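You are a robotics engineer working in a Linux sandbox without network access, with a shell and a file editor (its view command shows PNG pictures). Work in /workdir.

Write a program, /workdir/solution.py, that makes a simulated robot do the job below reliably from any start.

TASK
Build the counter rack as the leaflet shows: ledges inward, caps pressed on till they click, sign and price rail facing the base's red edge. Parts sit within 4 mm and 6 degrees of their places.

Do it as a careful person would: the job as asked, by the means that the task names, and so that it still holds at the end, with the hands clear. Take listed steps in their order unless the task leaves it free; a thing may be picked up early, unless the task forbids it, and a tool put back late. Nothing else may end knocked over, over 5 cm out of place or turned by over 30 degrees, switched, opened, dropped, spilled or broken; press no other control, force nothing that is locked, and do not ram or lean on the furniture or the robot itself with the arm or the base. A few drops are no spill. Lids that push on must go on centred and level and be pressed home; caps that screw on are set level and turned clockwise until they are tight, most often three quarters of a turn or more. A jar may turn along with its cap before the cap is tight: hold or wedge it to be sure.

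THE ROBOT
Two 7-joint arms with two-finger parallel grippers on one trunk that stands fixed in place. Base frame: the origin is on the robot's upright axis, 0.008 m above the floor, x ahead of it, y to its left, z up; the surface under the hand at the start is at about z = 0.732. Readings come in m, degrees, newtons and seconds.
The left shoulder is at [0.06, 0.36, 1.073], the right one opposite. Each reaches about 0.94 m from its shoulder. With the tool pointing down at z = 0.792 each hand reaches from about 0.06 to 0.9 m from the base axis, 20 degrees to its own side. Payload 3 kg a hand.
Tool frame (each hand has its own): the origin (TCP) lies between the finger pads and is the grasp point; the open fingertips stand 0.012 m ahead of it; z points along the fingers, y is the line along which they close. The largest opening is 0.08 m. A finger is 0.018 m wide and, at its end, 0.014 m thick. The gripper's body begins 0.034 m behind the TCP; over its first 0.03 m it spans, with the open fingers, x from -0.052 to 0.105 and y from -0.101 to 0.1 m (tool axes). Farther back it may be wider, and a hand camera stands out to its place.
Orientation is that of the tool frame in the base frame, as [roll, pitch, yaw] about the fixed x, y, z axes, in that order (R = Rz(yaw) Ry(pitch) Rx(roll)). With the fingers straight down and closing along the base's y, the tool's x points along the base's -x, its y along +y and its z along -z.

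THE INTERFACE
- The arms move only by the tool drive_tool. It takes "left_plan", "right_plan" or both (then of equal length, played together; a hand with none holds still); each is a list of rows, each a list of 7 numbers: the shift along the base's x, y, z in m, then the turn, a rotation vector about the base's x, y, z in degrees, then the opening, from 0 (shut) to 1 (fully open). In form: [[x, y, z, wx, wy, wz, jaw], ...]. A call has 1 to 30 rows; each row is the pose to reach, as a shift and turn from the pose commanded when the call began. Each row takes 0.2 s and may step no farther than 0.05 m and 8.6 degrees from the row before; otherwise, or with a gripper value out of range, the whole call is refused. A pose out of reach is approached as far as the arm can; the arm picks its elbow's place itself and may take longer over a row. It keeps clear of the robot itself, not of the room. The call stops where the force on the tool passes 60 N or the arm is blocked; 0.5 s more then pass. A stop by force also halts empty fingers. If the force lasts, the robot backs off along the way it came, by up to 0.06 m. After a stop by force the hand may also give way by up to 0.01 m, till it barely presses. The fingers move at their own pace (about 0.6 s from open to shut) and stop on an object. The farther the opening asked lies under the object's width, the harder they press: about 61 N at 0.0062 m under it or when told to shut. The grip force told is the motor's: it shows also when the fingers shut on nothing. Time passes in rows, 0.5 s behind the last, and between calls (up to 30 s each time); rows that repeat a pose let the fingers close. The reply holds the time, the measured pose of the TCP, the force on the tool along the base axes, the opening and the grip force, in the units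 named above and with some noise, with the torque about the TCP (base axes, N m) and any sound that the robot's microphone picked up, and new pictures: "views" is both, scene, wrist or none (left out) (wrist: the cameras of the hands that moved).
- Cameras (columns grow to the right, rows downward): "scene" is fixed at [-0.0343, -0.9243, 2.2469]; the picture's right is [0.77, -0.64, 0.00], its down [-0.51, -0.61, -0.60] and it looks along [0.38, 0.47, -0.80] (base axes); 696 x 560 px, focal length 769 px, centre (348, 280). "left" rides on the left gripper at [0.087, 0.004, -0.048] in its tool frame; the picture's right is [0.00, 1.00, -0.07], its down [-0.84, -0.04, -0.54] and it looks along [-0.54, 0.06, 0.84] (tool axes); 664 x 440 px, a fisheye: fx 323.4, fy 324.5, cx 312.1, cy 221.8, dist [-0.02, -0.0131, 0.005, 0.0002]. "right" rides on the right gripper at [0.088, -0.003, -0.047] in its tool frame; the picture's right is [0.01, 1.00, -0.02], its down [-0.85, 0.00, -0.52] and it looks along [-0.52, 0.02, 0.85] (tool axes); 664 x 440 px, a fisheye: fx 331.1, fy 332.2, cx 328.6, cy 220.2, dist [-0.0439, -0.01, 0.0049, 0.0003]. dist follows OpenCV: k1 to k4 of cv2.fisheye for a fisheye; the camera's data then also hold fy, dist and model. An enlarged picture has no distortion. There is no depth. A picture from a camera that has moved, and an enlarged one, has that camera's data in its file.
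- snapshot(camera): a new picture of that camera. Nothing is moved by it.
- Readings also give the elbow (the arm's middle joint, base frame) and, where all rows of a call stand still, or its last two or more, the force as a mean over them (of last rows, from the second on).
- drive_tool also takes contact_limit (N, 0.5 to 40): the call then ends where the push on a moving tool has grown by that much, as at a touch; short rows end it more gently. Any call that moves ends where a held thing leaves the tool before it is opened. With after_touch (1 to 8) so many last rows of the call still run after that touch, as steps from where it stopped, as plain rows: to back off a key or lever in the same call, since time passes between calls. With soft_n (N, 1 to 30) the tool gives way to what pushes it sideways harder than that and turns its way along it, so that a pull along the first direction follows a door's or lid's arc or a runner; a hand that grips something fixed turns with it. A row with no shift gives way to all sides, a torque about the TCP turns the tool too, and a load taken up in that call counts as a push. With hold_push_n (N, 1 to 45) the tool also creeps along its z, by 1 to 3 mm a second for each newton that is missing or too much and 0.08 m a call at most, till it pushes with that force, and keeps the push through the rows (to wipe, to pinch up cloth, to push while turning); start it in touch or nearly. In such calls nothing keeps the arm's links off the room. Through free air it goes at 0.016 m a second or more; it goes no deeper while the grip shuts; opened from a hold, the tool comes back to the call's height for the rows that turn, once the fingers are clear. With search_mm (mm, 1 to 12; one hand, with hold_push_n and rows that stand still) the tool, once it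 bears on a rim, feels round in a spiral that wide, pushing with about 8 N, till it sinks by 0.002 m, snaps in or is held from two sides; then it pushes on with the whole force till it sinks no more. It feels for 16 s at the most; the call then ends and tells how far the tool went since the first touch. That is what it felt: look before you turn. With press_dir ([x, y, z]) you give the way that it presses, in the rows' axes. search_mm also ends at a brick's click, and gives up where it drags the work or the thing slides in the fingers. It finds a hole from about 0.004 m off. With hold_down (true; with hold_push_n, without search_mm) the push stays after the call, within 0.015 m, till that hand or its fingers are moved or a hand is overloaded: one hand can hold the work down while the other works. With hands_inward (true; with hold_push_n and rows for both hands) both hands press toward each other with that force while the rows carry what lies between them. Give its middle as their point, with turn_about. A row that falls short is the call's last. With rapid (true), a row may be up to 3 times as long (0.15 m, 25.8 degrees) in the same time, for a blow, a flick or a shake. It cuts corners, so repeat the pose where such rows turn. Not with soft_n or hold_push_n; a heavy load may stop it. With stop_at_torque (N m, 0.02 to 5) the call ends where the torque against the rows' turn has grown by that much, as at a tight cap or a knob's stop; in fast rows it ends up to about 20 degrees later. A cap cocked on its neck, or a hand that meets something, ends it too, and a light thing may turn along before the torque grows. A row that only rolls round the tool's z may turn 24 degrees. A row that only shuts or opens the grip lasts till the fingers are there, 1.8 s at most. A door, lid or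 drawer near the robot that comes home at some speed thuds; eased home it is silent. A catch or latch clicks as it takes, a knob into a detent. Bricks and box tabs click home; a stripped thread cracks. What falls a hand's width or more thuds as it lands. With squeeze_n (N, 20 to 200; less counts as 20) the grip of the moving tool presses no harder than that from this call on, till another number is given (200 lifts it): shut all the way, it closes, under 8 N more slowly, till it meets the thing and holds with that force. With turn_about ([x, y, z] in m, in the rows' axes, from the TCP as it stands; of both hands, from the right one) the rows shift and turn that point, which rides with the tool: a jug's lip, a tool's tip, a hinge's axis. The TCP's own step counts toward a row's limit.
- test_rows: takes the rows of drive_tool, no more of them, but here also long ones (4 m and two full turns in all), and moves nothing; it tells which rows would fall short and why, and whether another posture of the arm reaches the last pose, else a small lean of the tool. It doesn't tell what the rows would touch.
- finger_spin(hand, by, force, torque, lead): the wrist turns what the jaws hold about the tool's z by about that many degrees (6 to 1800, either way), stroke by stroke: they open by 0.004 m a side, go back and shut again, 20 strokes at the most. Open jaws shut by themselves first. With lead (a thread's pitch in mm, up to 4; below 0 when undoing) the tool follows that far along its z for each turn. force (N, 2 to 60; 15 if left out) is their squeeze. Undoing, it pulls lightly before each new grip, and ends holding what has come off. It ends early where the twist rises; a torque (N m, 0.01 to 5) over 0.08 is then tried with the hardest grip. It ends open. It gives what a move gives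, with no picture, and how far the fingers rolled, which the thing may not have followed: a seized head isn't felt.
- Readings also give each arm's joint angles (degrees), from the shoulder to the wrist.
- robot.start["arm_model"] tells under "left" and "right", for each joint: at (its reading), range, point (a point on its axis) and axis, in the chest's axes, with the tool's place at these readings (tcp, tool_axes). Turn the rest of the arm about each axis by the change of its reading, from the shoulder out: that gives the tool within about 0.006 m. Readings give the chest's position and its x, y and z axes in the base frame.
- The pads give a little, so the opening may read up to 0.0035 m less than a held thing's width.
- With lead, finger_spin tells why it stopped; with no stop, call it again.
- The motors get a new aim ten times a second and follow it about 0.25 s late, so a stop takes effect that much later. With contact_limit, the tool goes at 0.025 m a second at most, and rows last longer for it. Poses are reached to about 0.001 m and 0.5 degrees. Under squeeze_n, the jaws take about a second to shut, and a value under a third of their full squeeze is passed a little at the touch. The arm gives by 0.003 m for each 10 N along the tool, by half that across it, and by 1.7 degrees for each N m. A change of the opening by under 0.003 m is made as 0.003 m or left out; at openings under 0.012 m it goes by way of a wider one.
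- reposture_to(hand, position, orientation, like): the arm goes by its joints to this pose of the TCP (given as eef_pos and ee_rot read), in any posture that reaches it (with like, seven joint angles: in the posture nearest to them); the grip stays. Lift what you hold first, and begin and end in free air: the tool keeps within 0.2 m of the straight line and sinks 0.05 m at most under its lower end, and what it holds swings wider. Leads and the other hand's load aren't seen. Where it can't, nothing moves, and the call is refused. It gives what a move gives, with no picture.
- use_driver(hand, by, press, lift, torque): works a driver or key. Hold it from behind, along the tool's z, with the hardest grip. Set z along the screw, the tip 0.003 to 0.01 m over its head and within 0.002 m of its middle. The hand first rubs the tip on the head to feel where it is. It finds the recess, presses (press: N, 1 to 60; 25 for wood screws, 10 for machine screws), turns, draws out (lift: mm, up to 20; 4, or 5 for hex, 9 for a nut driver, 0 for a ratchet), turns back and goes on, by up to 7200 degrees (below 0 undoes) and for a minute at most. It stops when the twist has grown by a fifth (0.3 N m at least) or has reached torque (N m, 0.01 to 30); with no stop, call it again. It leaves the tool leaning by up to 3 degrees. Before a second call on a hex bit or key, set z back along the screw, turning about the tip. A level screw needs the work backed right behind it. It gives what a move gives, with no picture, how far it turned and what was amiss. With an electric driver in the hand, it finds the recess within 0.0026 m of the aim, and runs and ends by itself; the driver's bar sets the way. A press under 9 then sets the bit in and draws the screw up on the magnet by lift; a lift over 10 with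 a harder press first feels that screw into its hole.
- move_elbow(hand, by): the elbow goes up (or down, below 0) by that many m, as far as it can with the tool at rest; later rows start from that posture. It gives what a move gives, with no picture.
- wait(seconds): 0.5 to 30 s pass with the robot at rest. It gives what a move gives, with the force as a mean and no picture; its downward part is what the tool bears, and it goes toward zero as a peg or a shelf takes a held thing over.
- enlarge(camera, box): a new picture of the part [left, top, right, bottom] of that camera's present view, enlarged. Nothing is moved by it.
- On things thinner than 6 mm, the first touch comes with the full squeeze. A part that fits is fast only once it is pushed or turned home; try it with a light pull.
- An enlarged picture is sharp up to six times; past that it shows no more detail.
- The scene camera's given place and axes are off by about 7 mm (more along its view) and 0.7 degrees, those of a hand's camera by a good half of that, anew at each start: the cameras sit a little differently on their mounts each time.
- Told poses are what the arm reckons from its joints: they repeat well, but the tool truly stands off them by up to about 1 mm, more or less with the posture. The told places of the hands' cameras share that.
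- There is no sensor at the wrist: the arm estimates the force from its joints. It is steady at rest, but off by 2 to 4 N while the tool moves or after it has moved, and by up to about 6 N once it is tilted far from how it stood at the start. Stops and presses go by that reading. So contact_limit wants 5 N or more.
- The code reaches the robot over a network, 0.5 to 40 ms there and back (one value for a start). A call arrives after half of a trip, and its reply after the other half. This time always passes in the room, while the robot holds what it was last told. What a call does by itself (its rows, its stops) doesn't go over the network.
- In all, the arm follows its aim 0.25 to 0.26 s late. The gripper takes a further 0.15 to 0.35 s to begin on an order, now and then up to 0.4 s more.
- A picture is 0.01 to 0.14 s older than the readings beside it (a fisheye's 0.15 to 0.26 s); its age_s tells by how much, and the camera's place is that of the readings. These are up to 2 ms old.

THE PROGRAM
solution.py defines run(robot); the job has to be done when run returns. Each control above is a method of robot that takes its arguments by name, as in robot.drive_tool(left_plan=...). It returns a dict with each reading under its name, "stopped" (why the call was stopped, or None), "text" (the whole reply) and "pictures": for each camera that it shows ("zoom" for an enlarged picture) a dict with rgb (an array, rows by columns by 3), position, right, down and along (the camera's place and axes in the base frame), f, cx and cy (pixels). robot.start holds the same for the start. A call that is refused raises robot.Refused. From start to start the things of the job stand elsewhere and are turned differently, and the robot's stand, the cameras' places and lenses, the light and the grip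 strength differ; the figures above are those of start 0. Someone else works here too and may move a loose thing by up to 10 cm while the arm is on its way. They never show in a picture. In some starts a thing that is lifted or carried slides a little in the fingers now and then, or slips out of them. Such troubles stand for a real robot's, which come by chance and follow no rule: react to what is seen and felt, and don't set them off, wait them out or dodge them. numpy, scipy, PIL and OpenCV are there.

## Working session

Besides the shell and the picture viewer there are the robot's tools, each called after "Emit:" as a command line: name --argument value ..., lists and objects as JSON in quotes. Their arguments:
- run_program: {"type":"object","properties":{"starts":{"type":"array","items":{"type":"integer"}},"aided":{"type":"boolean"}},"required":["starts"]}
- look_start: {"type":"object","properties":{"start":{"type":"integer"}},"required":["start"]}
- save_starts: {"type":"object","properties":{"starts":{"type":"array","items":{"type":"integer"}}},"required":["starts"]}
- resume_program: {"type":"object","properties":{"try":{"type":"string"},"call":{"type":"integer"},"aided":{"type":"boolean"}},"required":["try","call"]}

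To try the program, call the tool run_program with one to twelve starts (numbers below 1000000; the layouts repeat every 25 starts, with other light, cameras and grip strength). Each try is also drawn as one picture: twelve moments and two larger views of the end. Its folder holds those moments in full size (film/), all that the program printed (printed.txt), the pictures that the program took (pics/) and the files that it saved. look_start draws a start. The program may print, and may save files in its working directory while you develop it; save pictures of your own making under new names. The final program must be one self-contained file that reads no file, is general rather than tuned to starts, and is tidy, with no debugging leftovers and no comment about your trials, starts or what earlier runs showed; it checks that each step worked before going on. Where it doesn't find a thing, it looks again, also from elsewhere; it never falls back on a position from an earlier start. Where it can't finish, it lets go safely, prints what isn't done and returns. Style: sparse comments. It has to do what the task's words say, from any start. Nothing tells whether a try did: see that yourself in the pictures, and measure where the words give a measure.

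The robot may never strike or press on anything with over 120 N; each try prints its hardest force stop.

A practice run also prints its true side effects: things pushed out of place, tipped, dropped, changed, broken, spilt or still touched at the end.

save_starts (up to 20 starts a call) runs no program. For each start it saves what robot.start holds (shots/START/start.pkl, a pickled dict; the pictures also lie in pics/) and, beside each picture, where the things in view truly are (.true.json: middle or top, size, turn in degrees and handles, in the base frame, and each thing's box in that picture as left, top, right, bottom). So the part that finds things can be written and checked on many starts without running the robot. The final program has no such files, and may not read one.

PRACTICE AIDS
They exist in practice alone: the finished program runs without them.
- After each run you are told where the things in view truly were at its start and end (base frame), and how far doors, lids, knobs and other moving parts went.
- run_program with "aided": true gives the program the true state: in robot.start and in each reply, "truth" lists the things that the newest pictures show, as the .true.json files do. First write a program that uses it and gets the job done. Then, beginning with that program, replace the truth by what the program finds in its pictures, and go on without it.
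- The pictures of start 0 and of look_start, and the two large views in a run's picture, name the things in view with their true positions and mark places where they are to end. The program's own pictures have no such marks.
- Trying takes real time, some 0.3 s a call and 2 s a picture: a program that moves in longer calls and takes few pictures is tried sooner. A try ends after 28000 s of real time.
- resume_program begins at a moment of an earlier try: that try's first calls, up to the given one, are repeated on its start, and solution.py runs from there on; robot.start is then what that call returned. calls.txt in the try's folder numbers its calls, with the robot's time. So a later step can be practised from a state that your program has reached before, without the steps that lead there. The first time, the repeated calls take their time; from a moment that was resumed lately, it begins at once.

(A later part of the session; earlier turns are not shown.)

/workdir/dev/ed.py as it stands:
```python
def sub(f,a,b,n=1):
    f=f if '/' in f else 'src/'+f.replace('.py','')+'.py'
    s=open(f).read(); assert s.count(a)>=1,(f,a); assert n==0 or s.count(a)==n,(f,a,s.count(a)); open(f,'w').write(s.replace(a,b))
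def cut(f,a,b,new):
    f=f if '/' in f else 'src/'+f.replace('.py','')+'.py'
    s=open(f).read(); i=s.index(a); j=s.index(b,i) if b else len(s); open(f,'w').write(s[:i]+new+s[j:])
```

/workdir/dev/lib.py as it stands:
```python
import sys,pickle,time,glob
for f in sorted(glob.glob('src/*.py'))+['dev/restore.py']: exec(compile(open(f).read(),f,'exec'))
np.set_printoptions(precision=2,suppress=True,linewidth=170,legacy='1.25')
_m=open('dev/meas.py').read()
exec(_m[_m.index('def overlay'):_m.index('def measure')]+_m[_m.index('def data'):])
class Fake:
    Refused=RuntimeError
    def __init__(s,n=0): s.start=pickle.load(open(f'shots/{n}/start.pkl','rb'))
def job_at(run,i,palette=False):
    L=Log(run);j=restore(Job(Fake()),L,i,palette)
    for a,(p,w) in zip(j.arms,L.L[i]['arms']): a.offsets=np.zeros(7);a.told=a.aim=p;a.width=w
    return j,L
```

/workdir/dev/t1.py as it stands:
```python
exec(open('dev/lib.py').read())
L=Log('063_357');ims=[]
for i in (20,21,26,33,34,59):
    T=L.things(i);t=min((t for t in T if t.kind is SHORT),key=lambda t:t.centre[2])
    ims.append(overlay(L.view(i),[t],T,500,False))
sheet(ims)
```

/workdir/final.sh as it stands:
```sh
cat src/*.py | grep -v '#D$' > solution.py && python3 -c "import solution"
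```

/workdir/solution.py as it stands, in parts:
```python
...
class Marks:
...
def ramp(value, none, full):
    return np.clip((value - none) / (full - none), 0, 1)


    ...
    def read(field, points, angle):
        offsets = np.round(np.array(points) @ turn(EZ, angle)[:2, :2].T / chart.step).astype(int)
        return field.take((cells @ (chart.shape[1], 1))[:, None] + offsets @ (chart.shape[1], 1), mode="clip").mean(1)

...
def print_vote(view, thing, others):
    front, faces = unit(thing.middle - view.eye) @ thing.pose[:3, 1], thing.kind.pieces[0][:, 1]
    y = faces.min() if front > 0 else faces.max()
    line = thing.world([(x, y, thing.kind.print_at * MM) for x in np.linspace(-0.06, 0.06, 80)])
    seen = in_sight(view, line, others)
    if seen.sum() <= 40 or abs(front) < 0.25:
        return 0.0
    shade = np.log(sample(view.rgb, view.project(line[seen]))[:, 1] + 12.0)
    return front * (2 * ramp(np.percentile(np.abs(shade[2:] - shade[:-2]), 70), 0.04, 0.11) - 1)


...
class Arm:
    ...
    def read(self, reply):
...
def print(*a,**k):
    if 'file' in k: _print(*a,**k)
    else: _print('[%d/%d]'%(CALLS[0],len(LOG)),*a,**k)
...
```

```bash
cd /workdir && export OMP_NUM_THREADS=1 && cat > /tmp/e.py <<'E'
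exec(open('dev/ed.py').read())
sub('c_find',"""    return front * (2 * ramp(np.percentile(np.abs(shade[2:] - shade[:-2]), 70), 0.04, 0.11) - 1)""",
"""    return front * np.interp(np.percentile(np.abs(shade[2:] - shade[:-2]), 70), (0.04, 0.08, 0.3), (-1, 0, 3))""")
E
python3 /tmp/e.py && python3 /tmp/t1.py && sh final.sh && wc -l solution.py && awk 'length>125' solution.py | wc -l; python3 -m pyflakes solution.py 2>&1 | head; grep -n "print(" solution.py; grep -n "open(\|pickle\|__import__\|truth" solution.py; grep -n "#" solution.py | cut -c1-160; cat > /tmp/u.py <<'E'
import ast,re,collections
s=open('solution.py').read();t=ast.parse(s)
c=collections.Counter(re.findall(r'[A-Za-z_]\w*',s))
for n in ast.walk(t):
    names=[]
    if isinstance(n,(ast.FunctionDef,ast.ClassDef)): names=[n.name]
    elif isinstance(n,ast.Name) and isinstance(n.ctx,ast.Store): names=[n.id]
    elif isinstance(n,ast.Attribute) and isinstance(n.ctx,ast.Store): names=[n.attr]
    elif isinstance(n,ast.alias): names=[n.asname or n.name]
    elif isinstance(n,ast.arg): names=[n.arg]
    for x in names:
        if c[x]<2: print('unused',x)
for f in ast.walk(t):
    if isinstance(f,ast.FunctionDef):
        st={n.id for n in ast.walk(f) if isinstance(n,ast.Name) and isinstance(n.ctx,ast.Store)}|{a.arg for a in f.args.args}
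        ld={n.id for n in ast.walk(f) if isinstance(n,ast.Name) and isinstance(n.ctx,ast.Load)}
        if st-ld-{'_','self'}: print(f.name,st-ld-{'_','self'})
E
python3 /tmp/u.py
```

```text
190 front -0.25 seen 80 p70 0.044 vote 0.00 (664, 664, 3)
191 front -0.69 seen 80 p70 0.087 vote -0.06 (664, 664, 3)
192 front -0.72 seen 80 p70 0.101 vote -0.20 (664, 664, 3)
193 front 0.49 seen 80 p70 0.969 vote 1.46 (664, 664, 3)

201 front -0.43 seen 80 p70 0.065 vote 0.16 (664, 664, 3)
202 front -0.07 seen 80 p70 0.052 vote 0.00 (664, 664, 3)
203 front 0.44 seen 80 p70 0.894 vote 1.31 (664, 664, 3)
204 front 0.09 seen 80 p70 0.275 vote 0.00 (664, 664, 3)

205 front -0.25 seen 80 p70 0.050 vote 0.00 (664, 664, 3)
206 front -0.69 seen 80 p70 0.079 vote 0.02 (664, 664, 3)
207 front -0.73 seen 80 p70 0.111 vote -0.31 (664, 664, 3)
208 front 0.49 seen 80 p70 0.962 vote 1.46 (664, 664, 3)

216 front -0.43 seen 80 p70 0.056 vote 0.26 (664, 664, 3)
217 front -0.07 seen 80 p70 0.043 vote 0.00 (664, 664, 3)
218 front 0.43 seen 80 p70 0.936 vote 1.30 (664, 664, 3)
219 front 0.10 seen 80 p70 0.209 vote 0.00 (664, 664, 3)

2753 solution.py
0
python3.13: No module named pyflakes
2458:def footprint(points):
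2486:        base = footprint(self.rack.base.corners)
2487:        found = [thing for thing in self.loose if tilt_of(thing.pose) > 8 or cross(footprint(thing.corners), base)]
2491:        return any(cross(footprint(thing.corners), footprint(other.corners))
2537:        others = [(thing.kind, footprint(thing.corners)) for thing in self.besides(*self.rack.things)]
2545:                            if any(cross(hull, footprint(points)) for points in ground))
2582:            in_way = any(cross(footprint(thing.corners), footprint(points)) for points in ground)
2725:                print(f"Setback: {trouble}")
2741:                print(f"Setback: {trouble}")
2749:        print("The rack is built.")
2751:        print("Not done:", ", ".join(seat.name for seat in job.rack.seats if not seat.thing) or "the last check")
2753:        print("Not done: the whole rack, as its parts were not found")
26:# ---------------------------------------------------------------- poses
91:# ---------------------------------------------------------------- cameras
228:# ---------------------------------------------------------------- shapes
385:# The right arm's last links about their common joint, grown for the elbow's sway; the left arm mirrors them.
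442:# ---------------------------------------------------------------- fitting shapes to pictures
586:# ---------------------------------------------------------------- finding things
812:# ---------------------------------------------------------------- calibration
921:# ---------------------------------------------------------------- finding things that lie anyhow
938:        # Turned to the light, the rail's label is as white as the leaflet's paper.
1079:# ---------------------------------------------------------------- arms
1336:# ---------------------------------------------------------------- planning
1339:MISSED = 3  # what a miss adds to the cost of a grasp
1340:FUTILE = 4  # so many misses, and something else is tried
1432:# tool: where the tool goes, in the thing's frame. grip: the thing in the tool's frame once the pads have squared it.
1656:# ---------------------------------------------------------------- the rack
1688:        # Between the short sides' posts the hand gets only just deep enough to start a beam in its pockets.
1755:        # The board on their ledges tips the beams inward as far as the pockets allow.
1768:# ---------------------------------------------------------------- moving about and keeping stock
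1770:# Where a hand looks (x, y to its own side, height over the bench), from how far, and its yaw and pitch.
2052:# ---------------------------------------------------------------- handling
2137:            # A leaning grip swings the thing's foot aside, and its stand follows part of the way.
2247:        # A brush against a post can drag the light rack farther than the near view can follow.
2263:                # Down here the posts hide too much of a beam to tell how it has slid.
2275:            # The force reading drifts, so on a longer leg a first touch may be false.
2453:# ---------------------------------------------------------------- the job
unused run
```

```bash
cd /workdir && rm -rf data/src_bak15 && cp -r src data/src_bak15 && cp solution.py data/final_066.py
```

```text
(no output)
```

Emit:
run_program --starts '[375,376,377,378,379,380,381]'

```text
start 375: the program ran to its end; ended at 1554 s after 1045 calls; force stops 0; side effects: none; picture: runs/066_start375/film.png
truly, at the start (base frame, m): shelf board middle [0.717, 0.346, 0.75], turned -7.0 degrees; yellow header sign middle [0.902, 0.23, 0.784], turned -94.0 degrees; green price rail middle [0.852, 0.233, 0.764], turned -94.0 degrees; shelf board middle [0.695, 0.176, 0.75], turned -7.0 degrees; counter rack base middle [0.756, -0.057, 0.753], turned -96.0 degrees; long beam middle [0.618, -0.079, 0.744], turned -103.0 degrees; long beam middle [0.547, -0.064, 0.744], turned -100.0 degrees; short beam middle [0.756, -0.251, 0.744], turned -1.0 degrees; short beam middle [0.753, -0.306, 0.744], turned -9.0 degrees; short beam middle [0.741, -0.345, 0.744], turned -2.0 degrees; long beam middle [0.58, -0.376, 0.744], turned -114.0 degrees; long beam middle [0.532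, -0.3, 0.744], turned -100.0 degrees; short beam middle [0.735, -0.407, 0.744], turned -35.0 degrees; rack post middle [0.755, -0.493, 0.831], turned 83.0 degrees; rack post middle [0.701, -0.486, 0.831], turned -7.0 degrees; rack post middle [0.757, -0.554, 0.831], turned -7.0 degrees
truly, at the end (base frame, m): shelf board middle [0.645, -0.055, 0.813], turned -95.0 degrees; yellow header sign middle [0.713, -0.061, 0.928], turned -95.0 degrees; green price rail middle [0.577, -0.051, 0.908], turned -95.0 degrees; shelf board middle [0.646, -0.055, 0.903], turned -95.0 degrees; counter rack base middle [0.645, -0.055, 0.753], turned -95.0 degrees; long beam middle [0.581, -0.049, 0.804], turned -95.0 degrees; long beam middle [0.71, -0.061, 0.895], turned 85.0 degrees; short beam middle [0.636, -0.164, 0.895], turned -5.0 degrees; short beam middle [0.656, 0.054, 0.804], turned 175.0 degrees; short beam middle [0.635, -0.164, 0.804], turned -5.0 degrees; long beam middle [0.71, -0.061, 0.804], turned 85.0 degrees; long beam middle [0.581, -0.05, 0.895], turned -95.0 degrees; short beam middle [0.656, 0.053, 0.895], turned 175.0 degrees; rack post middle [0.721, 0.049, 0.831], turned 175.0 degrees; rack post middle [0.57, -0.159, 0.831], turned -5.0 degrees; rack post middle [0.591, 0.06, 0.831], turned -95.0 degrees
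Setback: a price rail is not where it was
Setback: a price rail stands otherwise than it seemed
The rack is built.

start 376: the program ran to its end; ended at 1787 s after 1190 calls; force stops 0; side effects: none; picture: runs/066_start376/film.png
truly, at the start (base frame, m): shelf board middle [0.671, 0.491, 0.763], turned 7.0 degrees; yellow header sign middle [0.936, 0.374, 0.796], turned 70.0 degrees; green price rail middle [0.89, 0.391, 0.777], turned 70.0 degrees; shelf board middle [0.641, 0.312, 0.763], turned 6.0 degrees; counter rack base middle [0.756, 0.088, 0.767], turned -68.0 degrees; long beam middle [0.624, 0.005, 0.758], turned -85.0 degrees; long beam middle [0.556, 0.02, 0.758], turned -85.0 degrees; short beam middle [0.815, -0.075, 0.758], turned 9.0 degrees; short beam middle [0.805, -0.118, 0.758], turned 2.0 degrees; short beam middle [0.823, -0.171, 0.758], turned 5.0 degrees; long beam middle [0.661, -0.244, 0.758], turned -93.0 degrees; long beam middle [0.606, -0.217, 0.758], turned -77.0 degrees; short beam middle [0.83, -0.216, 0.758], turned 23.0 degrees; rack post middle [0.846, -0.262, 0.843], turned 117.0 degrees; rack post middle [0.799, -0.286, 0.843], turned 27.0 degrees; rack post middle [0.881, -0.311, 0.843], turned 27.0 degrees
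truly, at the end (base frame, m): shelf board middle [0.664, -0.035, 0.825], turned 112.0 degrees; yellow header sign middle [0.726, -0.011, 0.937], turned -68.0 degrees; green price rail middle [0.603, -0.061, 0.918], turned -68.0 degrees; shelf board middle [0.664, -0.035, 0.913], turned 113.0 degrees; counter rack base middle [0.664, -0.035, 0.767], turned -68.0 degrees; long beam middle [0.723, -0.012, 0.905], turned 112.0 degrees; long beam middle [0.607, -0.059, 0.905], turned -68.0 degrees; short beam middle [0.625, 0.064, 0.817], turned -158.0 degrees; short beam middle [0.706, -0.134, 0.817], turned 22.0 degrees; short beam middle [0.706, -0.134, 0.905], turned 22.0 degrees; long beam middle [0.723, -0.012, 0.816], turned 112.0 degrees; long beam middle [0.606, -0.058, 0.816], turned -68.0 degrees; short beam middle [0.625, 0.064, 0.905], turned -158.0 degrees; rack post middle [0.683, 0.089, 0.843], turned -158.0 degrees; rack post middle [0.647, -0.159, 0.843], turned 22.0 degrees; rack post middle [0.765, -0.111, 0.843], turned 112.0 degrees
Setback: a long beam stands otherwise than it seemed
Setback: a long beam stands otherwise than it seemed
Setback: a price rail stands otherwise than it seemed
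The rack is built.

start 377: the program ran to its end; ended at 1412 s after 1001 calls; force stops 0; side effects: none; picture: runs/066_start377/film.png
truly, at the start (base frame, m): shelf board middle [0.624, 0.457, 0.753], turned -9.0 degrees; yellow header sign middle [0.882, 0.363, 0.785], turned 57.0 degrees; green price rail middle [0.841, 0.389, 0.766], turned 57.0 degrees; shelf board middle [0.655, 0.269, 0.753], turned 5.0 degrees; counter rack base middle [0.752, 0.038, 0.756], turned -76.0 degrees; long beam middle [0.626, 0.003, 0.748], turned -78.0 degrees; long beam middle [0.556, 0.076, 0.748], turned -93.0 degrees; short beam middle [0.81, -0.122, 0.748], turned -2.0 degrees; short beam middle [0.786, -0.167, 0.748], turned 7.0 degrees; short beam middle [0.827, -0.221, 0.748], turned 7.0 degrees; long beam middle [0.619, -0.276, 0.748], turned -95.0 degrees; long beam middle [0.579, -0.251, 0.748], turned -91.0 degrees; short beam middle [0.801, -0.275, 0.748], turned 15.0 degrees; rack post middle [0.882, -0.322, 0.831], turned 89.0 degrees; rack post middle [0.83, -0.321, 0.831], turned -1.0 degrees; rack post middle [0.891, -0.38, 0.831], turned -4.0 degrees
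truly, at the end (base frame, m): shelf board middle [0.65, -0.006, 0.9], turned -76.0 degrees; yellow header sign middle [0.713, 0.01, 0.924], turned -76.0 degrees; green price rail middle [0.586, -0.023, 0.905], turned -76.0 degrees; shelf board middle [0.649, -0.007, 0.813], turned 104.0 degrees; counter rack base middle [0.649, -0.006, 0.756], turned -76.0 degrees; long beam middle [0.59, -0.021, 0.892], turned -76.0 degrees; long beam middle [0.59, -0.02, 0.805], turned -76.0 degrees; short beam middle [0.676, -0.108, 0.805], turned 14.0 degrees; short beam middle [0.624, 0.095, 0.805], turned -166.0 degrees; short beam middle [0.676, -0.108, 0.892], turned 14.0 degrees; long beam middle [0.71, 0.008, 0.805], turned 104.0 degrees; long beam middle [0.709, 0.009, 0.892], turned 104.0 degrees; short beam middle [0.625, 0.095, 0.892], turned -166.0 degrees; rack post middle [0.685, 0.111, 0.831], turned -166.0 degrees; rack post middle [0.615, -0.124, 0.831], turned 14.0 degrees; rack post middle [0.563, 0.081, 0.831], turned -76.0 degrees
The rack is built.

start 378: the program ran to its end; ended at 1865 s after 1224 calls; force stops 0; side effects: none; picture: runs/066_start378/film.png
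truly, at the start (base frame, m): shelf board middle [0.66, 0.443, 0.754], turned 2.0 degrees; yellow header sign middle [0.875, 0.352, 0.787], turned -89.0 degrees; green price rail middle [0.826, 0.351, 0.767], turned -89.0 degrees; shelf board middle [0.672, 0.265, 0.754], turned 1.0 degrees; counter rack base middle [0.776, 0.047, 0.758], turned -90.0 degrees; long beam middle [0.582, 0.04, 0.749], turned -88.0 degrees; long beam middle [0.629, 0.053, 0.749], turned -91.0 degrees; short beam middle [0.817, -0.123, 0.749], turned -11.0 degrees; short beam middle [0.789, -0.193, 0.749], turned -4.0 degrees; short beam middle [0.817, -0.242, 0.749], turned -15.0 degrees; long beam middle [0.608, -0.228, 0.749], turned -91.0 degrees; long beam middle [0.564, -0.192, 0.749], turned -88.0 degrees; short beam middle [0.769, -0.297, 0.749], turned -4.0 degrees; rack post middle [0.846, -0.367, 0.834], turned 74.0 degrees; rack post middle [0.795, -0.353, 0.834], turned -16.0 degrees; rack post middle [0.839, -0.427, 0.834], turned -16.0 degrees
truly, at the end (base frame, m): shelf board middle [0.636, 0.025, 0.816], turned 90.0 degrees; yellow header sign middle [0.703, 0.025, 0.929], turned -90.0 degrees; green price rail middle [0.569, 0.025, 0.909], turned -90.0 degrees; shelf board middle [0.635, 0.025, 0.904], turned 90.0 degrees; counter rack base middle [0.636, 0.025, 0.758], turned -90.0 degrees; long beam middle [0.573, 0.025, 0.896], turned -90.0 degrees; long beam middle [0.699, 0.025, 0.807], turned 90.0 degrees; short beam middle [0.637, -0.082, 0.808], turned 0.0 degrees; short beam middle [0.637, -0.082, 0.896], turned 0.0 degrees; short beam middle [0.636, 0.132, 0.896], turned -180.0 degrees; long beam middle [0.699, 0.026, 0.896], turned 90.0 degrees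; long beam middle [0.573, 0.025, 0.807], turned -90.0 degrees; short beam middle [0.635, 0.133, 0.808], turned -180.0 degrees; rack post middle [0.7, 0.134, 0.834], turned -180.0 degrees; rack post middle [0.573, -0.083, 0.834], turned 0.0 degrees; rack post middle [0.701, -0.082, 0.834], turned 90.0 degrees
Setback: a long beam slipped out of the fingers
Setback: a board slipped out of the fingers
Setback: a cap slipped out of the fingers
The rack is built.

start 379: the program ran to its end; ended at 1713 s after 1136 calls; force stops 0; side effects: none; picture: runs/066_start379/film.png
truly, at the start (base frame, m): shelf board middle [0.655, 0.434, 0.754], turned -3.0 degrees; yellow header sign middle [0.865, 0.342, 0.788], turned -91.0 degrees; green price rail middle [0.814, 0.343, 0.768], turned -91.0 degrees; shelf board middle [0.658, 0.274, 0.754], turned 6.0 degrees; counter rack base middle [0.761, 0.046, 0.757], turned -85.0 degrees; long beam middle [0.627, 0.077, 0.748], turned -81.0 degrees; long beam middle [0.565, 0.087, 0.748], turned -80.0 degrees; short beam middle [0.79, -0.135, 0.748], turned -4.0 degrees; short beam middle [0.819, -0.173, 0.748], turned 2.0 degrees; short beam middle [0.81, -0.21, 0.748], turned 2.0 degrees; long beam middle [0.644, -0.293, 0.748], turned -90.0 degrees; long beam middle [0.582, -0.295, 0.748], turned -99.0 degrees; short beam middle [0.848, -0.253, 0.748], turned 4.0 degrees; rack post middle [0.89, -0.324, 0.836], turned 92.0 degrees; rack post middle [0.835, -0.326, 0.836], turned 2.0 degrees; rack post middle [0.903, -0.384, 0.836], turned 2.0 degrees
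truly, at the end (base frame, m): shelf board middle [0.639, 0.03, 0.817], turned -85.0 degrees; yellow header sign middle [0.708, 0.035, 0.934], turned -85.0 degrees; green price rail middle [0.571, 0.024, 0.913], turned -85.0 degrees; shelf board middle [0.639, 0.03, 0.908], turned 95.0 degrees; counter rack base middle [0.639, 0.03, 0.757], turned -85.0 degrees; long beam middle [0.575, 0.025, 0.9], turned -85.0 degrees; long beam middle [0.575, 0.024, 0.809], turned -85.0 degrees; short beam middle [0.63, 0.14, 0.809], turned -175.0 degrees; short beam middle [0.649, -0.08, 0.809], turned 5.0 degrees; short beam middle [0.63, 0.14, 0.9], turned -175.0 degrees; long beam middle [0.704, 0.036, 0.9], turned 95.0 degrees; long beam middle [0.705, 0.035, 0.809], turned 95.0 degrees; short beam middle [0.649, -0.08, 0.9], turned 5.0 degrees; rack post middle [0.696, 0.147, 0.836], turned -175.0 degrees; rack post middle [0.565, 0.135, 0.836], turned -85.0 degrees; rack post middle [0.715, -0.075, 0.836], turned 95.0 degrees
Setback: a long beam slipped out of the fingers
Setback: a cap slipped out of the fingers
The rack is built.

start 380: the program ran to its end; ended at 1385 s after 950 calls; force stops 0; side effects: none; picture: runs/066_start380/film.png
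truly, at the start (base frame, m): shelf board middle [0.639, 0.488, 0.766], turned -7.0 degrees; yellow header sign middle [0.85, 0.403, 0.8], turned 97.0 degrees; green price rail middle [0.799, 0.396, 0.78], turned 97.0 degrees; shelf board middle [0.659, 0.297, 0.766], turned 5.0 degrees; counter rack base middle [0.805, 0.087, 0.77], turned -83.0 degrees; long beam middle [0.62, 0.014, 0.76], turned -98.0 degrees; long beam middle [0.56, 0.014, 0.76], turned -87.0 degrees; short beam middle [0.842, -0.097, 0.76], turned -1.0 degrees; short beam middle [0.832, -0.149, 0.76], turned 9.0 degrees; short beam middle [0.851, -0.189, 0.76], turned 17.0 degrees; long beam middle [0.673, -0.216, 0.76], turned -84.0 degrees; long beam middle [0.596, -0.219, 0.76], turned -93.0 degrees; short beam middle [0.862, -0.243, 0.76], turned 11.0 degrees; rack post middle [0.845, -0.334, 0.848], turned 114.0 degrees; rack post middle [0.795, -0.356, 0.848], turned 24.0 degrees; rack post middle [0.88, -0.385, 0.848], turned 24.0 degrees
truly, at the end (base frame, m): shelf board middle [0.641, 0.045, 0.83], turned -83.0 degrees; yellow header sign middle [0.709, 0.053, 0.947], turned -83.0 degrees; green price rail middle [0.572, 0.037, 0.926], turned -83.0 degrees; shelf board middle [0.641, 0.045, 0.921], turned 97.0 degrees; counter rack base middle [0.64, 0.045, 0.77], turned -83.0 degrees; long beam middle [0.706, 0.053, 0.821], turned 97.0 degrees; long beam middle [0.705, 0.053, 0.913], turned 97.0 degrees; short beam middle [0.628, 0.156, 0.821], turned -173.0 degrees; short beam middle [0.654, -0.065, 0.821], turned 7.0 degrees; short beam middle [0.628, 0.155, 0.913], turned -173.0 degrees; long beam middle [0.576, 0.037, 0.821], turned -83.0 degrees; long beam middle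 [0.576, 0.038, 0.913], turned -83.0 degrees; short beam middle [0.654, -0.065, 0.913], turned 7.0 degrees; rack post middle [0.693, 0.164, 0.848], turned -173.0 degrees; rack post middle [0.588, -0.074, 0.848], turned 7.0 degrees; rack post middle [0.719, -0.058, 0.848], turned 97.0 degrees
The rack is built.

start 381: the program ran to its end; ended at 1585 s after 1065 calls; force stops 0; side effects: none; picture: runs/066_start381/film.png
truly, at the start (base frame, m): shelf board middle [0.648, 0.441, 0.759], turned 9.0 degrees; yellow header sign middle [0.856, 0.336, 0.792], turned 94.0 degrees; green price rail middle [0.807, 0.333, 0.772], turned -86.0 degrees; shelf board middle [0.665, 0.275, 0.759], turned 2.0 degrees; counter rack base middle [0.749, 0.031, 0.762], turned -82.0 degrees; long beam middle [0.617, 0.008, 0.753], turned -87.0 degrees; long beam middle [0.565, 0.085, 0.753], turned -93.0 degrees; short beam middle [0.877, -0.132, 0.753], turned -6.0 degrees; short beam middle [0.82, -0.183, 0.753], turned 13.0 degrees; short beam middle [0.856, -0.22, 0.753], turned 3.0 degrees; long beam middle [0.655, -0.221, 0.753], turned -87.0 degrees; long beam middle [0.59, -0.285, 0.753], turned -101.0 degrees; short beam middle [0.821, -0.277, 0.753], turned 6.0 degrees; rack post middle [0.832, -0.344, 0.839], turned 86.0 degrees; rack post middle [0.779, -0.339, 0.839], turned -4.0 degrees; rack post middle [0.837, -0.403, 0.839], turned 0.0 degrees
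truly, at the end (base frame, m): shelf board middle [0.645, 0.0, 0.909], turned 98.0 degrees; yellow header sign middle [0.711, 0.009, 0.934], turned -82.0 degrees; green price rail middle [0.577, -0.009, 0.914], turned -82.0 degrees; shelf board middle [0.645, -0.001, 0.82], turned 98.0 degrees; counter rack base middle [0.644, 0.0, 0.762], turned -82.0 degrees; long beam middle [0.707, 0.009, 0.901], turned 98.0 degrees; long beam middle [0.707, 0.008, 0.812], turned 98.0 degrees; short beam middle [0.66, -0.107, 0.901], turned 8.0 degrees; short beam middle [0.66, -0.107, 0.812], turned 8.0 degrees; short beam middle [0.63, 0.106, 0.812], turned -172.0 degrees; long beam middle [0.582, -0.009, 0.901], turned -82.0 degrees; long beam middle [0.582, -0.009, 0.812], turned -82.0 degrees; short beam middle [0.63, 0.106, 0.901], turned -172.0 degrees; rack post middle [0.596, -0.116, 0.839], turned 8.0 degrees; rack post middle [0.693, 0.116, 0.839], turned -172.0 degrees; rack post middle [0.566, 0.098, 0.839], turned -82.0 degrees
Setback: the price rail does not sit right
The rack is built.
```

```bash
cd /workdir && ls runs/066_start381 runs/066_start381/film && ls runs/066_start381/pics | tail -44 | tr '\n' ' ' && tail -5 runs/066_start381/calls.txt | cut -c1-200; for d in runs/066_*; do echo $d $(grep -ci click $d/calls.txt); done
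```

```text
runs/066_start381:
calls.txt
film
film.png
pics
printed.txt
solution.py

runs/066_start381/film:
00_0s.png
01_47s.png
02_83s.png
03_175s.png
04_253s.png
05_401s.png
06_550s.png
07_795s.png
08_933s.png
09_1150s.png
10_1343s.png
11_1585s.png
895_zoom.json 895_zoom.png 899_zoom.json 899_zoom.png 907_zoom.json 907_zoom.png 908_zoom.json 908_zoom.png 912_zoom.json 912_zoom.png 913_zoom.json 913_zoom.png 924_zoom.json 924_zoom.png 925_zoom.json 925_zoom.png 931_zoom.json 931_zoom.png 942_zoom.json 942_zoom.png 943_zoom.json 943_zoom.png 947_zoom.json 947_zoom.png 948_zoom.json 948_zoom.png 957_zoom.json 957_zoom.png 958_zoom.json 958_zoom.png 970_zoom.json 970_zoom.png 985_zoom.json 985_zoom.png 986_zoom.json 986_zoom.png 991_zoom.json 991_zoom.png 992_zoom.json 992_zoom.png 998_zoom.json 998_zoom.png 999_zoom.json 999_zoom.png 1061 1576.8 s wait
1062 1576.8 s enlarge
1063 1580.4 s drive_tool
1064 1582.5 s drive_tool
1065 1584.7 s drive_tool
runs/066_start375 0
runs/066_start376 0
runs/066_start377 0
runs/066_start378 0
runs/066_start379 0
runs/066_start380 0
runs/066_start381 0
```

```bash
cd /workdir && cat > dev/ends.py <<'E'
import sys,glob,cv2,numpy as np,os
rows=[]
for d in sorted(glob.glob(f'runs/{sys.argv[1]}_*')):
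    f=sorted(glob.glob(d+'/pics/*.png'),key=lambda p:int(os.path.basename(p).split('_')[0]))[-4:]
    ims=[cv2.resize(cv2.imread(p),(245,245),interpolation=cv2.INTER_AREA) for p in f]
    cv2.putText(ims[0],d[-3:],(4,22),0,.8,(255,255,255),2)
    rows.append(np.hstack(ims))
if len(rows)%2: rows.append(0*rows[0])
cv2.imwrite('pics/ends_%s.png'%sys.argv[1],np.vstack([np.hstack(rows[i:i+2]) for i in range(0,len(rows),2)]))
E
python3 dev/ends.py 066
```

```text
(no output)
```

View /workdir/pics/ends_066.png

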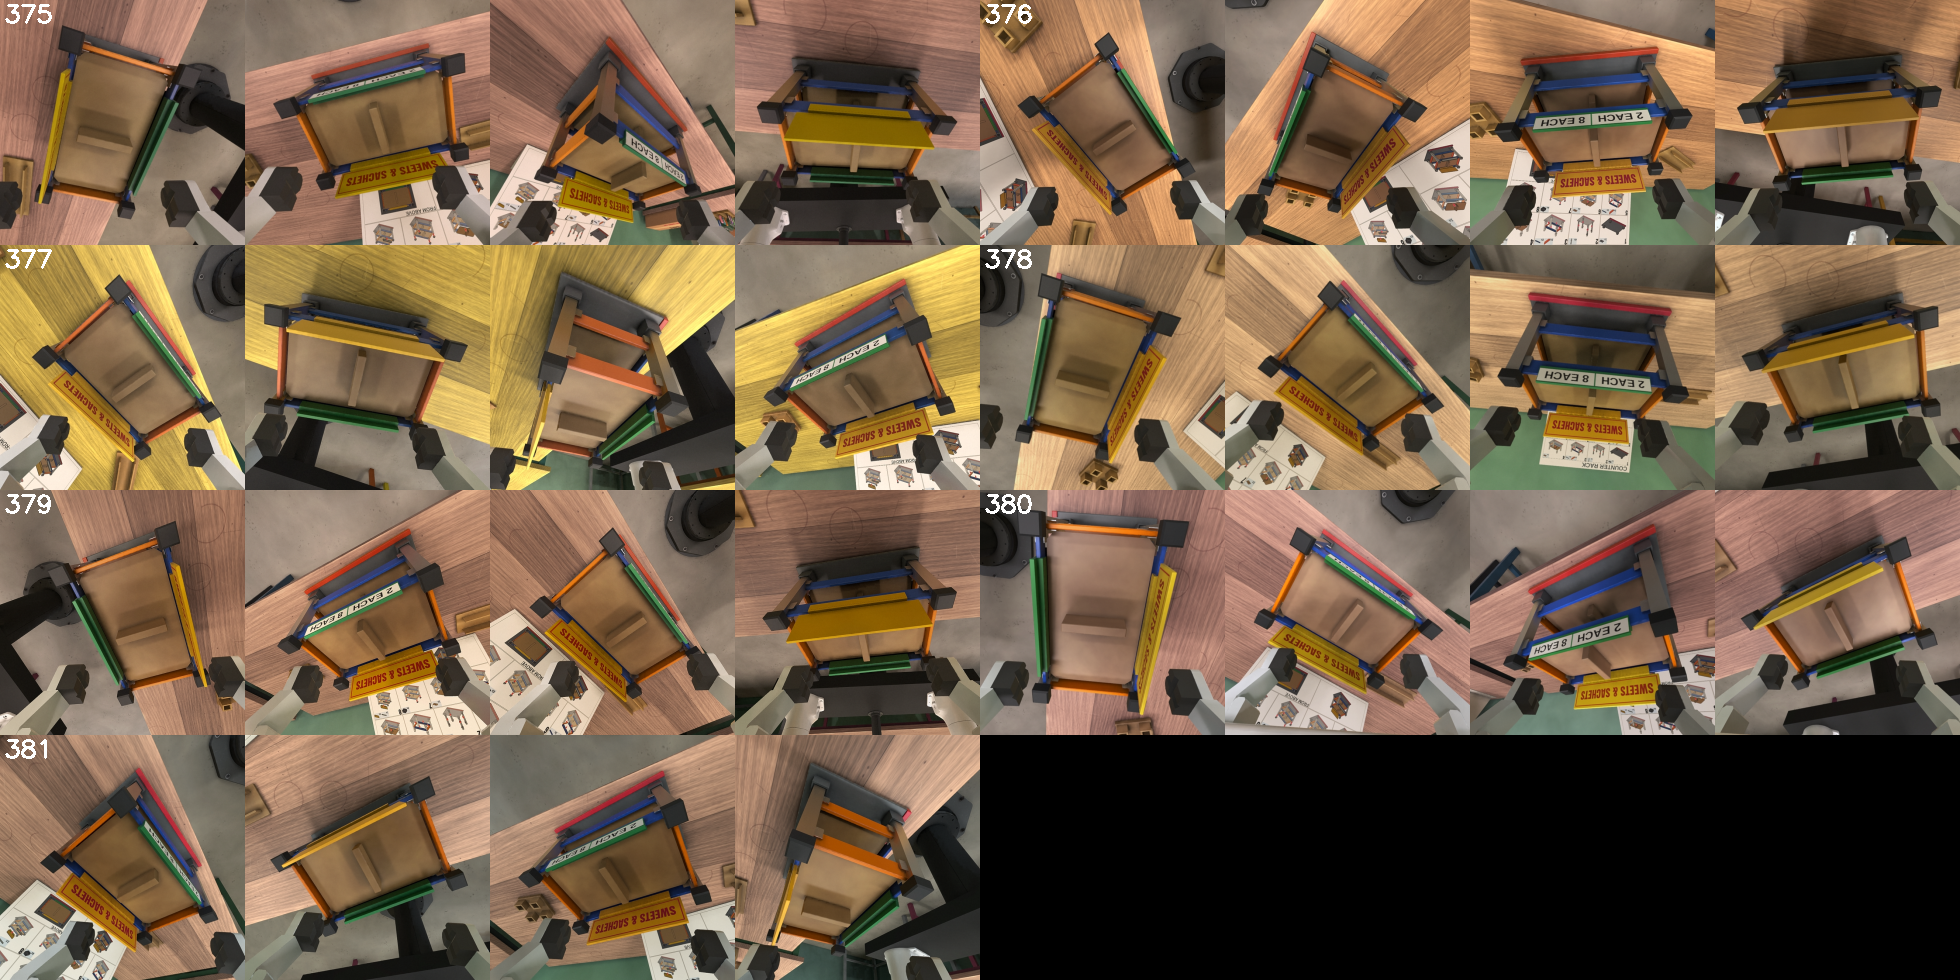

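```bash
cd /workdir && cmp solution.py data/final_066.py
```

```text
(no output)
```

Emit:
run_program --starts '[382,383,384,385,386,387,388]'

```text
start 382: the program ran to its end; ended at 1559 s after 1063 calls; force stops 0; side effects: none; picture: runs/067_start382/film.png
truly, at the start (base frame, m): shelf board middle [0.694, 0.421, 0.761], turned -24.0 degrees; yellow header sign middle [0.916, 0.283, 0.793], turned -83.0 degrees; green price rail middle [0.868, 0.277, 0.774], turned -83.0 degrees; shelf board middle [0.678, 0.199, 0.761], turned 3.0 degrees; counter rack base middle [0.785, -0.031, 0.764], turned -82.0 degrees; long beam middle [0.614, 0.006, 0.755], turned -92.0 degrees; long beam middle [0.568, -0.047, 0.755], turned -91.0 degrees; short beam middle [0.796, -0.203, 0.755], turned 17.0 degrees; short beam middle [0.794, -0.253, 0.755], turned 2.0 degrees; short beam middle [0.782, -0.295, 0.755], turned -1.0 degrees; long beam middle [0.643, -0.311, 0.755], turned -80.0 degrees; long beam middle [0.579, -0.281, 0.755], turned -92.0 degrees; short beam middle [0.821, -0.359, 0.755], turned 2.0 degrees; rack post middle [0.79, -0.413, 0.839], turned 125.0 degrees; rack post middle [0.747, -0.443, 0.839], turned 35.0 degrees; rack post middle [0.832, -0.455, 0.839], turned 30.0 degrees
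truly, at the end (base frame, m): shelf board middle [0.66, -0.024, 0.821], turned -82.0 degrees; yellow header sign middle [0.725, -0.016, 0.932], turned -82.0 degrees; green price rail middle [0.595, -0.034, 0.913], turned -82.0 degrees; shelf board middle [0.66, -0.025, 0.908], turned 98.0 degrees; counter rack base middle [0.66, -0.024, 0.764], turned -82.0 degrees; long beam middle [0.721, -0.016, 0.813], turned 98.0 degrees; long beam middle [0.599, -0.034, 0.813], turned -82.0 degrees; short beam middle [0.675, -0.129, 0.9], turned 8.0 degrees; short beam middle [0.674, -0.129, 0.813], turned 8.0 degrees; short beam middle [0.646, 0.08, 0.813], turned -172.0 degrees; long beam middle [0.721, -0.016, 0.9], turned 98.0 degrees; long beam middle [0.599, -0.033, 0.9], turned -82.0 degrees; short beam middle [0.646, 0.08, 0.9], turned -172.0 degrees; rack post middle [0.612, -0.138, 0.839], turned 8.0 degrees; rack post middle [0.708, 0.089, 0.839], turned -172.0 degrees; rack post middle [0.737, -0.121, 0.839], turned 98.0 degrees
Setback: a long beam slipped out of the fingers
The rack is built.

start 383: the program ran to its end; ended at 1503 s after 1033 calls; force stops 0; side effects: none; picture: runs/067_start383/film.png
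truly, at the start (base frame, m): shelf board middle [0.687, 0.369, 0.754], turned 15.0 degrees; yellow header sign middle [0.909, 0.225, 0.786], turned 91.0 degrees; green price rail middle [0.862, 0.224, 0.767], turned 91.0 degrees; shelf board middle [0.659, 0.194, 0.754], turned 0.0 degrees; counter rack base middle [0.782, -0.029, 0.758], turned -94.0 degrees; long beam middle [0.648, -0.057, 0.749], turned -94.0 degrees; long beam middle [0.568, -0.065, 0.749], turned -88.0 degrees; short beam middle [0.747, -0.185, 0.749], turned 0.0 degrees; short beam middle [0.773, -0.245, 0.749], turned 2.0 degrees; short beam middle [0.76, -0.324, 0.749], turned -12.0 degrees; long beam middle [0.623, -0.331, 0.749], turned -100.0 degrees; long beam middle [0.569, -0.344, 0.749], turned -98.0 degrees; short beam middle [0.888, -0.309, 0.749], turned 1.0 degrees; rack post middle [0.815, -0.445, 0.831], turned 71.0 degrees; rack post middle [0.767, -0.428, 0.831], turned -19.0 degrees; rack post middle [0.805, -0.501, 0.831], turned -15.0 degrees
truly, at the end (base frame, m): shelf board middle [0.66, -0.03, 0.898], turned 86.0 degrees; yellow header sign middle [0.723, -0.035, 0.922], turned -94.0 degrees; green price rail middle [0.596, -0.025, 0.903], turned -94.0 degrees; shelf board middle [0.659, -0.03, 0.813], turned 85.0 degrees; counter rack base middle [0.66, -0.03, 0.758], turned -95.0 degrees; long beam middle [0.72, -0.034, 0.89], turned 85.0 degrees; long beam middle [0.6, -0.025, 0.805], turned -95.0 degrees; short beam middle [0.668, 0.072, 0.89], turned 176.0 degrees; short beam middle [0.651, -0.132, 0.806], turned -5.0 degrees; short beam middle [0.669, 0.072, 0.806], turned 175.0 degrees; long beam middle [0.6, -0.025, 0.89], turned -95.0 degrees; long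 beam middle [0.72, -0.035, 0.805], turned 85.0 degrees; short beam middle [0.652, -0.132, 0.89], turned -4.0 degrees; rack post middle [0.607, 0.078, 0.831], turned -95.0 degrees; rack post middle [0.729, 0.068, 0.831], turned 175.0 degrees; rack post middle [0.591, -0.128, 0.831], turned -5.0 degrees
Setback: a post slipped out of the fingers
Setback: a cap is not where it was
The rack is built.

start 384: the program ran to its end; ended at 1413 s after 990 calls; force stops 0; side effects: none; picture: runs/067_start384/film.png
truly, at the start (base frame, m): shelf board middle [0.677, 0.39, 0.757], turned 4.0 degrees; yellow header sign middle [0.914, 0.327, 0.791], turned -89.0 degrees; green price rail middle [0.863, 0.326, 0.771], turned 91.0 degrees; shelf board middle [0.692, 0.226, 0.757], turned -3.0 degrees; counter rack base middle [0.753, -0.01, 0.761], turned -90.0 degrees; long beam middle [0.614, -0.017, 0.752], turned -99.0 degrees; long beam middle [0.571, -0.031, 0.752], turned -95.0 degrees; short beam middle [0.806, -0.182, 0.752], turned -4.0 degrees; short beam middle [0.799, -0.232, 0.752], turned -5.0 degrees; short beam middle [0.818, -0.283, 0.752], turned 0.0 degrees; long beam middle [0.658, -0.333, 0.752], turned -87.0 degrees; long beam middle [0.603, -0.248, 0.752], turned -107.0 degrees; short beam middle [0.824, -0.325, 0.752], turned -8.0 degrees; rack post middle [0.819, -0.386, 0.84], turned 127.0 degrees; rack post middle [0.775, -0.42, 0.84], turned 37.0 degrees; rack post middle [0.864, -0.429, 0.84], turned 37.0 degrees
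truly, at the end (base frame, m): shelf board middle [0.65, -0.01, 0.821], turned 90.0 degrees; yellow header sign middle [0.719, -0.01, 0.938], turned -90.0 degrees; green price rail middle [0.58, -0.009, 0.918], turned -90.0 degrees; shelf board middle [0.65, -0.01, 0.913], turned -90.0 degrees; counter rack base middle [0.65, -0.01, 0.761], turned -90.0 degrees; long beam middle [0.585, -0.01, 0.904], turned -90.0 degrees; long beam middle [0.715, -0.009, 0.904], turned 90.0 degrees; short beam middle [0.651, 0.101, 0.813], turned -180.0 degrees; short beam middle [0.65, -0.121, 0.813], turned 0.0 degrees; short beam middle [0.65, -0.121, 0.904], turned 0.0 degrees; long beam middle [0.585, -0.01, 0.812], turned -90.0 degrees; long beam middle [0.715, -0.011, 0.812], turned 90.0 degrees; short beam middle [0.651, 0.101, 0.904], turned -180.0 degrees; rack post middle [0.584, -0.122, 0.84], turned 0.0 degrees; rack post middle [0.584, 0.102, 0.84], turned -90.0 degrees; rack post middle [0.716, 0.102, 0.84], turned 180.0 degrees
The rack is built.

start 385: the program ran to its end; ended at 1789 s after 1210 calls; force stops 0; side effects: none; picture: runs/067_start385/film.png
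truly, at the start (base frame, m): shelf board middle [0.735, 0.407, 0.754], turned -20.0 degrees; yellow header sign middle [0.942, 0.259, 0.786], turned -122.0 degrees; green price rail middle [0.901, 0.285, 0.767], turned -122.0 degrees; shelf board middle [0.701, 0.227, 0.754], turned -1.0 degrees; counter rack base middle [0.756, -0.037, 0.757], turned -83.0 degrees; long beam middle [0.612, -0.009, 0.748], turned -91.0 degrees; long beam middle [0.569, -0.045, 0.748], turned -92.0 degrees; short beam middle [0.805, -0.194, 0.748], turned 2.0 degrees; short beam middle [0.797, -0.226, 0.748], turned 2.0 degrees; short beam middle [0.779, -0.281, 0.748], turned 15.0 degrees; long beam middle [0.64, -0.281, 0.748], turned -100.0 degrees; long beam middle [0.564, -0.336, 0.748], turned -89.0 degrees; short beam middle [0.837, -0.318, 0.748], turned 5.0 degrees; rack post middle [0.817, -0.386, 0.832], turned 90.0 degrees; rack post middle [0.764, -0.386, 0.832], turned 0.0 degrees; rack post middle [0.826, -0.444, 0.832], turned 0.0 degrees
truly, at the end (base frame, m): shelf board middle [0.65, -0.015, 0.901], turned -82.0 degrees; yellow header sign middle [0.715, -0.007, 0.925], turned -83.0 degrees; green price rail middle [0.584, -0.024, 0.906], turned -83.0 degrees; shelf board middle [0.651, -0.014, 0.814], turned -83.0 degrees; counter rack base middle [0.65, -0.015, 0.757], turned -83.0 degrees; long beam middle [0.712, -0.007, 0.806], turned 97.0 degrees; long beam middle [0.589, -0.022, 0.806], turned -83.0 degrees; short beam middle [0.637, 0.09, 0.806], turned -173.0 degrees; short beam middle [0.664, -0.119, 0.893], turned 8.0 degrees; short beam middle [0.664, -0.119, 0.806], turned 7.0 degrees; long beam middle [0.589, -0.023, 0.893], turned -83.0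 degrees; long beam middle [0.711, -0.006, 0.893], turned 97.0 degrees; short beam middle [0.637, 0.09, 0.893], turned -172.0 degrees; rack post middle [0.726, -0.112, 0.832], turned 97.0 degrees; rack post middle [0.699, 0.099, 0.832], turned -173.0 degrees; rack post middle [0.575, 0.083, 0.832], turned -83.0 degrees
Setback: a long beam is not where it was
Setback: the cap 4 does not go in
Setback: the cap 1 jams
Setback: a price rail stands otherwise than it seemed
The rack is built.

start 386: the program ran to its end; ended at 1795 s after 1197 calls; force stops 0; side effects: none; picture: runs/067_start386/film.png
truly, at the start (base frame, m): shelf board middle [0.718, 0.4, 0.765], turned -42.0 degrees; yellow header sign middle [0.931, 0.237, 0.799], turned 108.0 degrees; green price rail middle [0.883, 0.221, 0.779], turned 108.0 degrees; shelf board middle [0.672, 0.209, 0.765], turned -8.0 degrees; counter rack base middle [0.767, -0.049, 0.769], turned -87.0 degrees; long beam middle [0.613, -0.114, 0.76], turned -103.0 degrees; long beam middle [0.574, 0.006, 0.76], turned -85.0 degrees; short beam middle [0.783, -0.226, 0.76], turned 10.0 degrees; short beam middle [0.772, -0.287, 0.76], turned -11.0 degrees; short beam middle [0.767, -0.331, 0.76], turned 3.0 degrees; long beam middle [0.587, -0.369, 0.76], turned -95.0 degrees; long beam middle [0.534, -0.336, 0.76], turned -101.0 degrees; short beam middle [0.791, -0.368, 0.76], turned 2.0 degrees; rack post middle [0.845, -0.427, 0.847], turned 106.0 degrees; rack post middle [0.793, -0.442, 0.847], turned 16.0 degrees; rack post middle [0.872, -0.483, 0.847], turned 16.0 degrees
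truly, at the end (base frame, m): shelf board middle [0.65, -0.049, 0.92], turned -86.0 degrees; yellow header sign middle [0.719, -0.044, 0.945], turned -86.0 degrees; green price rail middle [0.581, -0.053, 0.925], turned -87.0 degrees; shelf board middle [0.651, -0.049, 0.829], turned -87.0 degrees; counter rack base middle [0.65, -0.049, 0.769], turned -86.0 degrees; long beam middle [0.715, -0.044, 0.82], turned 94.0 degrees; long beam middle [0.585, -0.052, 0.82], turned -86.0 degrees; short beam middle [0.657, -0.159, 0.82], turned 4.0 degrees; short beam middle [0.644, 0.062, 0.82], turned -177.0 degrees; short beam middle [0.644, 0.062, 0.911], turned -177.0 degrees; long beam middle [0.715, -0.044, 0.911], turned 94.0 degrees; long beam middle [0.586, -0.052, 0.911], turned -86.0 degrees; short beam middle [0.657, -0.158, 0.911], turned 4.0 degrees; rack post middle [0.709, 0.067, 0.847], turned -176.0 degrees; rack post middle [0.592, -0.164, 0.847], turned 4.0 degrees; rack post middle [0.723, -0.155, 0.847], turned 94.0 degrees
Setback: a long beam slipped out of the fingers
Setback: a long beam slipped out of the fingers
The rack is built.

start 387: the program ran to its end; ended at 1599 s after 1073 calls; force stops 0; side effects: none; picture: runs/067_start387/film.png
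truly, at the start (base frame, m): shelf board middle [0.696, 0.385, 0.756], turned -9.0 degrees; yellow header sign middle [0.902, 0.256, 0.789], turned -103.0 degrees; green price rail middle [0.854, 0.267, 0.769], turned -103.0 degrees; shelf board middle [0.685, 0.225, 0.756], turned -4.0 degrees; counter rack base middle [0.76, -0.015, 0.759], turned -81.0 degrees; long beam middle [0.627, -0.05, 0.75], turned -90.0 degrees; long beam middle [0.587, -0.004, 0.75], turned -89.0 degrees; short beam middle [0.778, -0.187, 0.75], turned 10.0 degrees; short beam middle [0.812, -0.254, 0.75], turned 7.0 degrees; short beam middle [0.825, -0.288, 0.75], turned 5.0 degrees; long beam middle [0.627, -0.325, 0.75], turned -81.0 degrees; long beam middle [0.57, -0.347, 0.75], turned -87.0 degrees; short beam middle [0.815, -0.344, 0.75], turned 13.0 degrees; rack post middle [0.92, -0.372, 0.836], turned 101.0 degrees; rack post middle [0.868, -0.385, 0.836], turned 14.0 degrees; rack post middle [0.944, -0.427, 0.836], turned 14.0 degrees
truly, at the end (base frame, m): shelf board middle [0.658, -0.031, 0.906], turned -82.0 degrees; yellow header sign middle [0.725, -0.022, 0.93], turned -82.0 degrees; green price rail middle [0.592, -0.04, 0.911], turned -82.0 degrees; shelf board middle [0.659, -0.03, 0.817], turned -82.0 degrees; counter rack base middle [0.658, -0.03, 0.759], turned -82.0 degrees; long beam middle [0.597, -0.039, 0.809], turned -82.0 degrees; long beam middle [0.722, -0.022, 0.809], turned 98.0 degrees; short beam middle [0.675, -0.137, 0.809], turned 8.0 degrees; short beam middle [0.644, 0.076, 0.898], turned -172.0 degrees; short beam middle [0.675, -0.136, 0.898], turned 8.0 degrees; long beam middle [0.721, -0.021, 0.898], turned 98.0 degrees;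 long beam middle [0.597, -0.039, 0.898], turned -82.0 degrees; short beam middle [0.644, 0.076, 0.809], turned -172.0 degrees; rack post middle [0.707, 0.086, 0.835], turned -172.0 degrees; rack post middle [0.611, -0.147, 0.835], turned 8.0 degrees; rack post middle [0.738, -0.128, 0.835], turned 98.0 degrees
Setback: the lower left beam does not lie in the fingers as planned
Setback: a short beam slipped out of the fingers
The rack is built.

start 388: the program ran to its end; ended at 1567 s after 1087 calls; force stops 0; side effects: none; picture: runs/067_start388/film.png
truly, at the start (base frame, m): shelf board middle [0.666, 0.407, 0.764], turned -2.0 degrees; yellow header sign middle [0.887, 0.263, 0.796], turned 95.0 degrees; green price rail middle [0.84, 0.259, 0.777], turned -85.0 degrees; shelf board middle [0.654, 0.226, 0.764], turned -19.0 degrees; counter rack base middle [0.746, -0.04, 0.768], turned -95.0 degrees; long beam middle [0.637, 0.001, 0.759], turned -95.0 degrees; long beam middle [0.557, 0.01, 0.759], turned -89.0 degrees; short beam middle [0.775, -0.216, 0.759], turned 9.0 degrees; short beam middle [0.813, -0.254, 0.759], turned -1.0 degrees; short beam middle [0.807, -0.288, 0.759], turned -1.0 degrees; long beam middle [0.609, -0.343, 0.759], turned -93.0 degrees; long beam middle [0.559, -0.255, 0.759], turned -101.0 degrees; short beam middle [0.833, -0.34, 0.759], turned -8.0 degrees; rack post middle [0.838, -0.446, 0.84], turned 89.0 degrees; rack post middle [0.787, -0.445, 0.84], turned -1.0 degrees; rack post middle [0.846, -0.502, 0.84], turned -1.0 degrees
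truly, at the end (base frame, m): shelf board middle [0.65, -0.015, 0.823], turned -90.0 degrees; yellow header sign middle [0.713, -0.015, 0.93], turned -90.0 degrees; green price rail middle [0.586, -0.015, 0.911], turned -90.0 degrees; shelf board middle [0.651, -0.014, 0.907], turned -90.0 degrees; counter rack base middle [0.65, -0.014, 0.768], turned -90.0 degrees; long beam middle [0.71, -0.015, 0.899], turned 90.0 degrees; long beam middle [0.71, -0.015, 0.815], turned 90.0 degrees; short beam middle [0.65, 0.087, 0.899], turned 179.0 degrees; short beam middle [0.65, -0.115, 0.899], turned 0.0 degrees; short beam middle [0.65, 0.087, 0.815], turned 180.0 degrees; long beam middle [0.591, -0.014, 0.815], turned -90.0 degrees; long beam middle [0.591, -0.014, 0.899], turned -90.0 degrees; short beam middle [0.65, -0.116, 0.815], turned 0.0 degrees; rack post middle [0.711, 0.087, 0.84], turned 180.0 degrees; rack post middle [0.59, 0.088, 0.84], turned -90.0 degrees; rack post middle [0.71, -0.117, 0.84], turned 90.0 degrees
Setback: a base is not where it was
Setback: a sign slipped out of the fingers
The rack is built.
```

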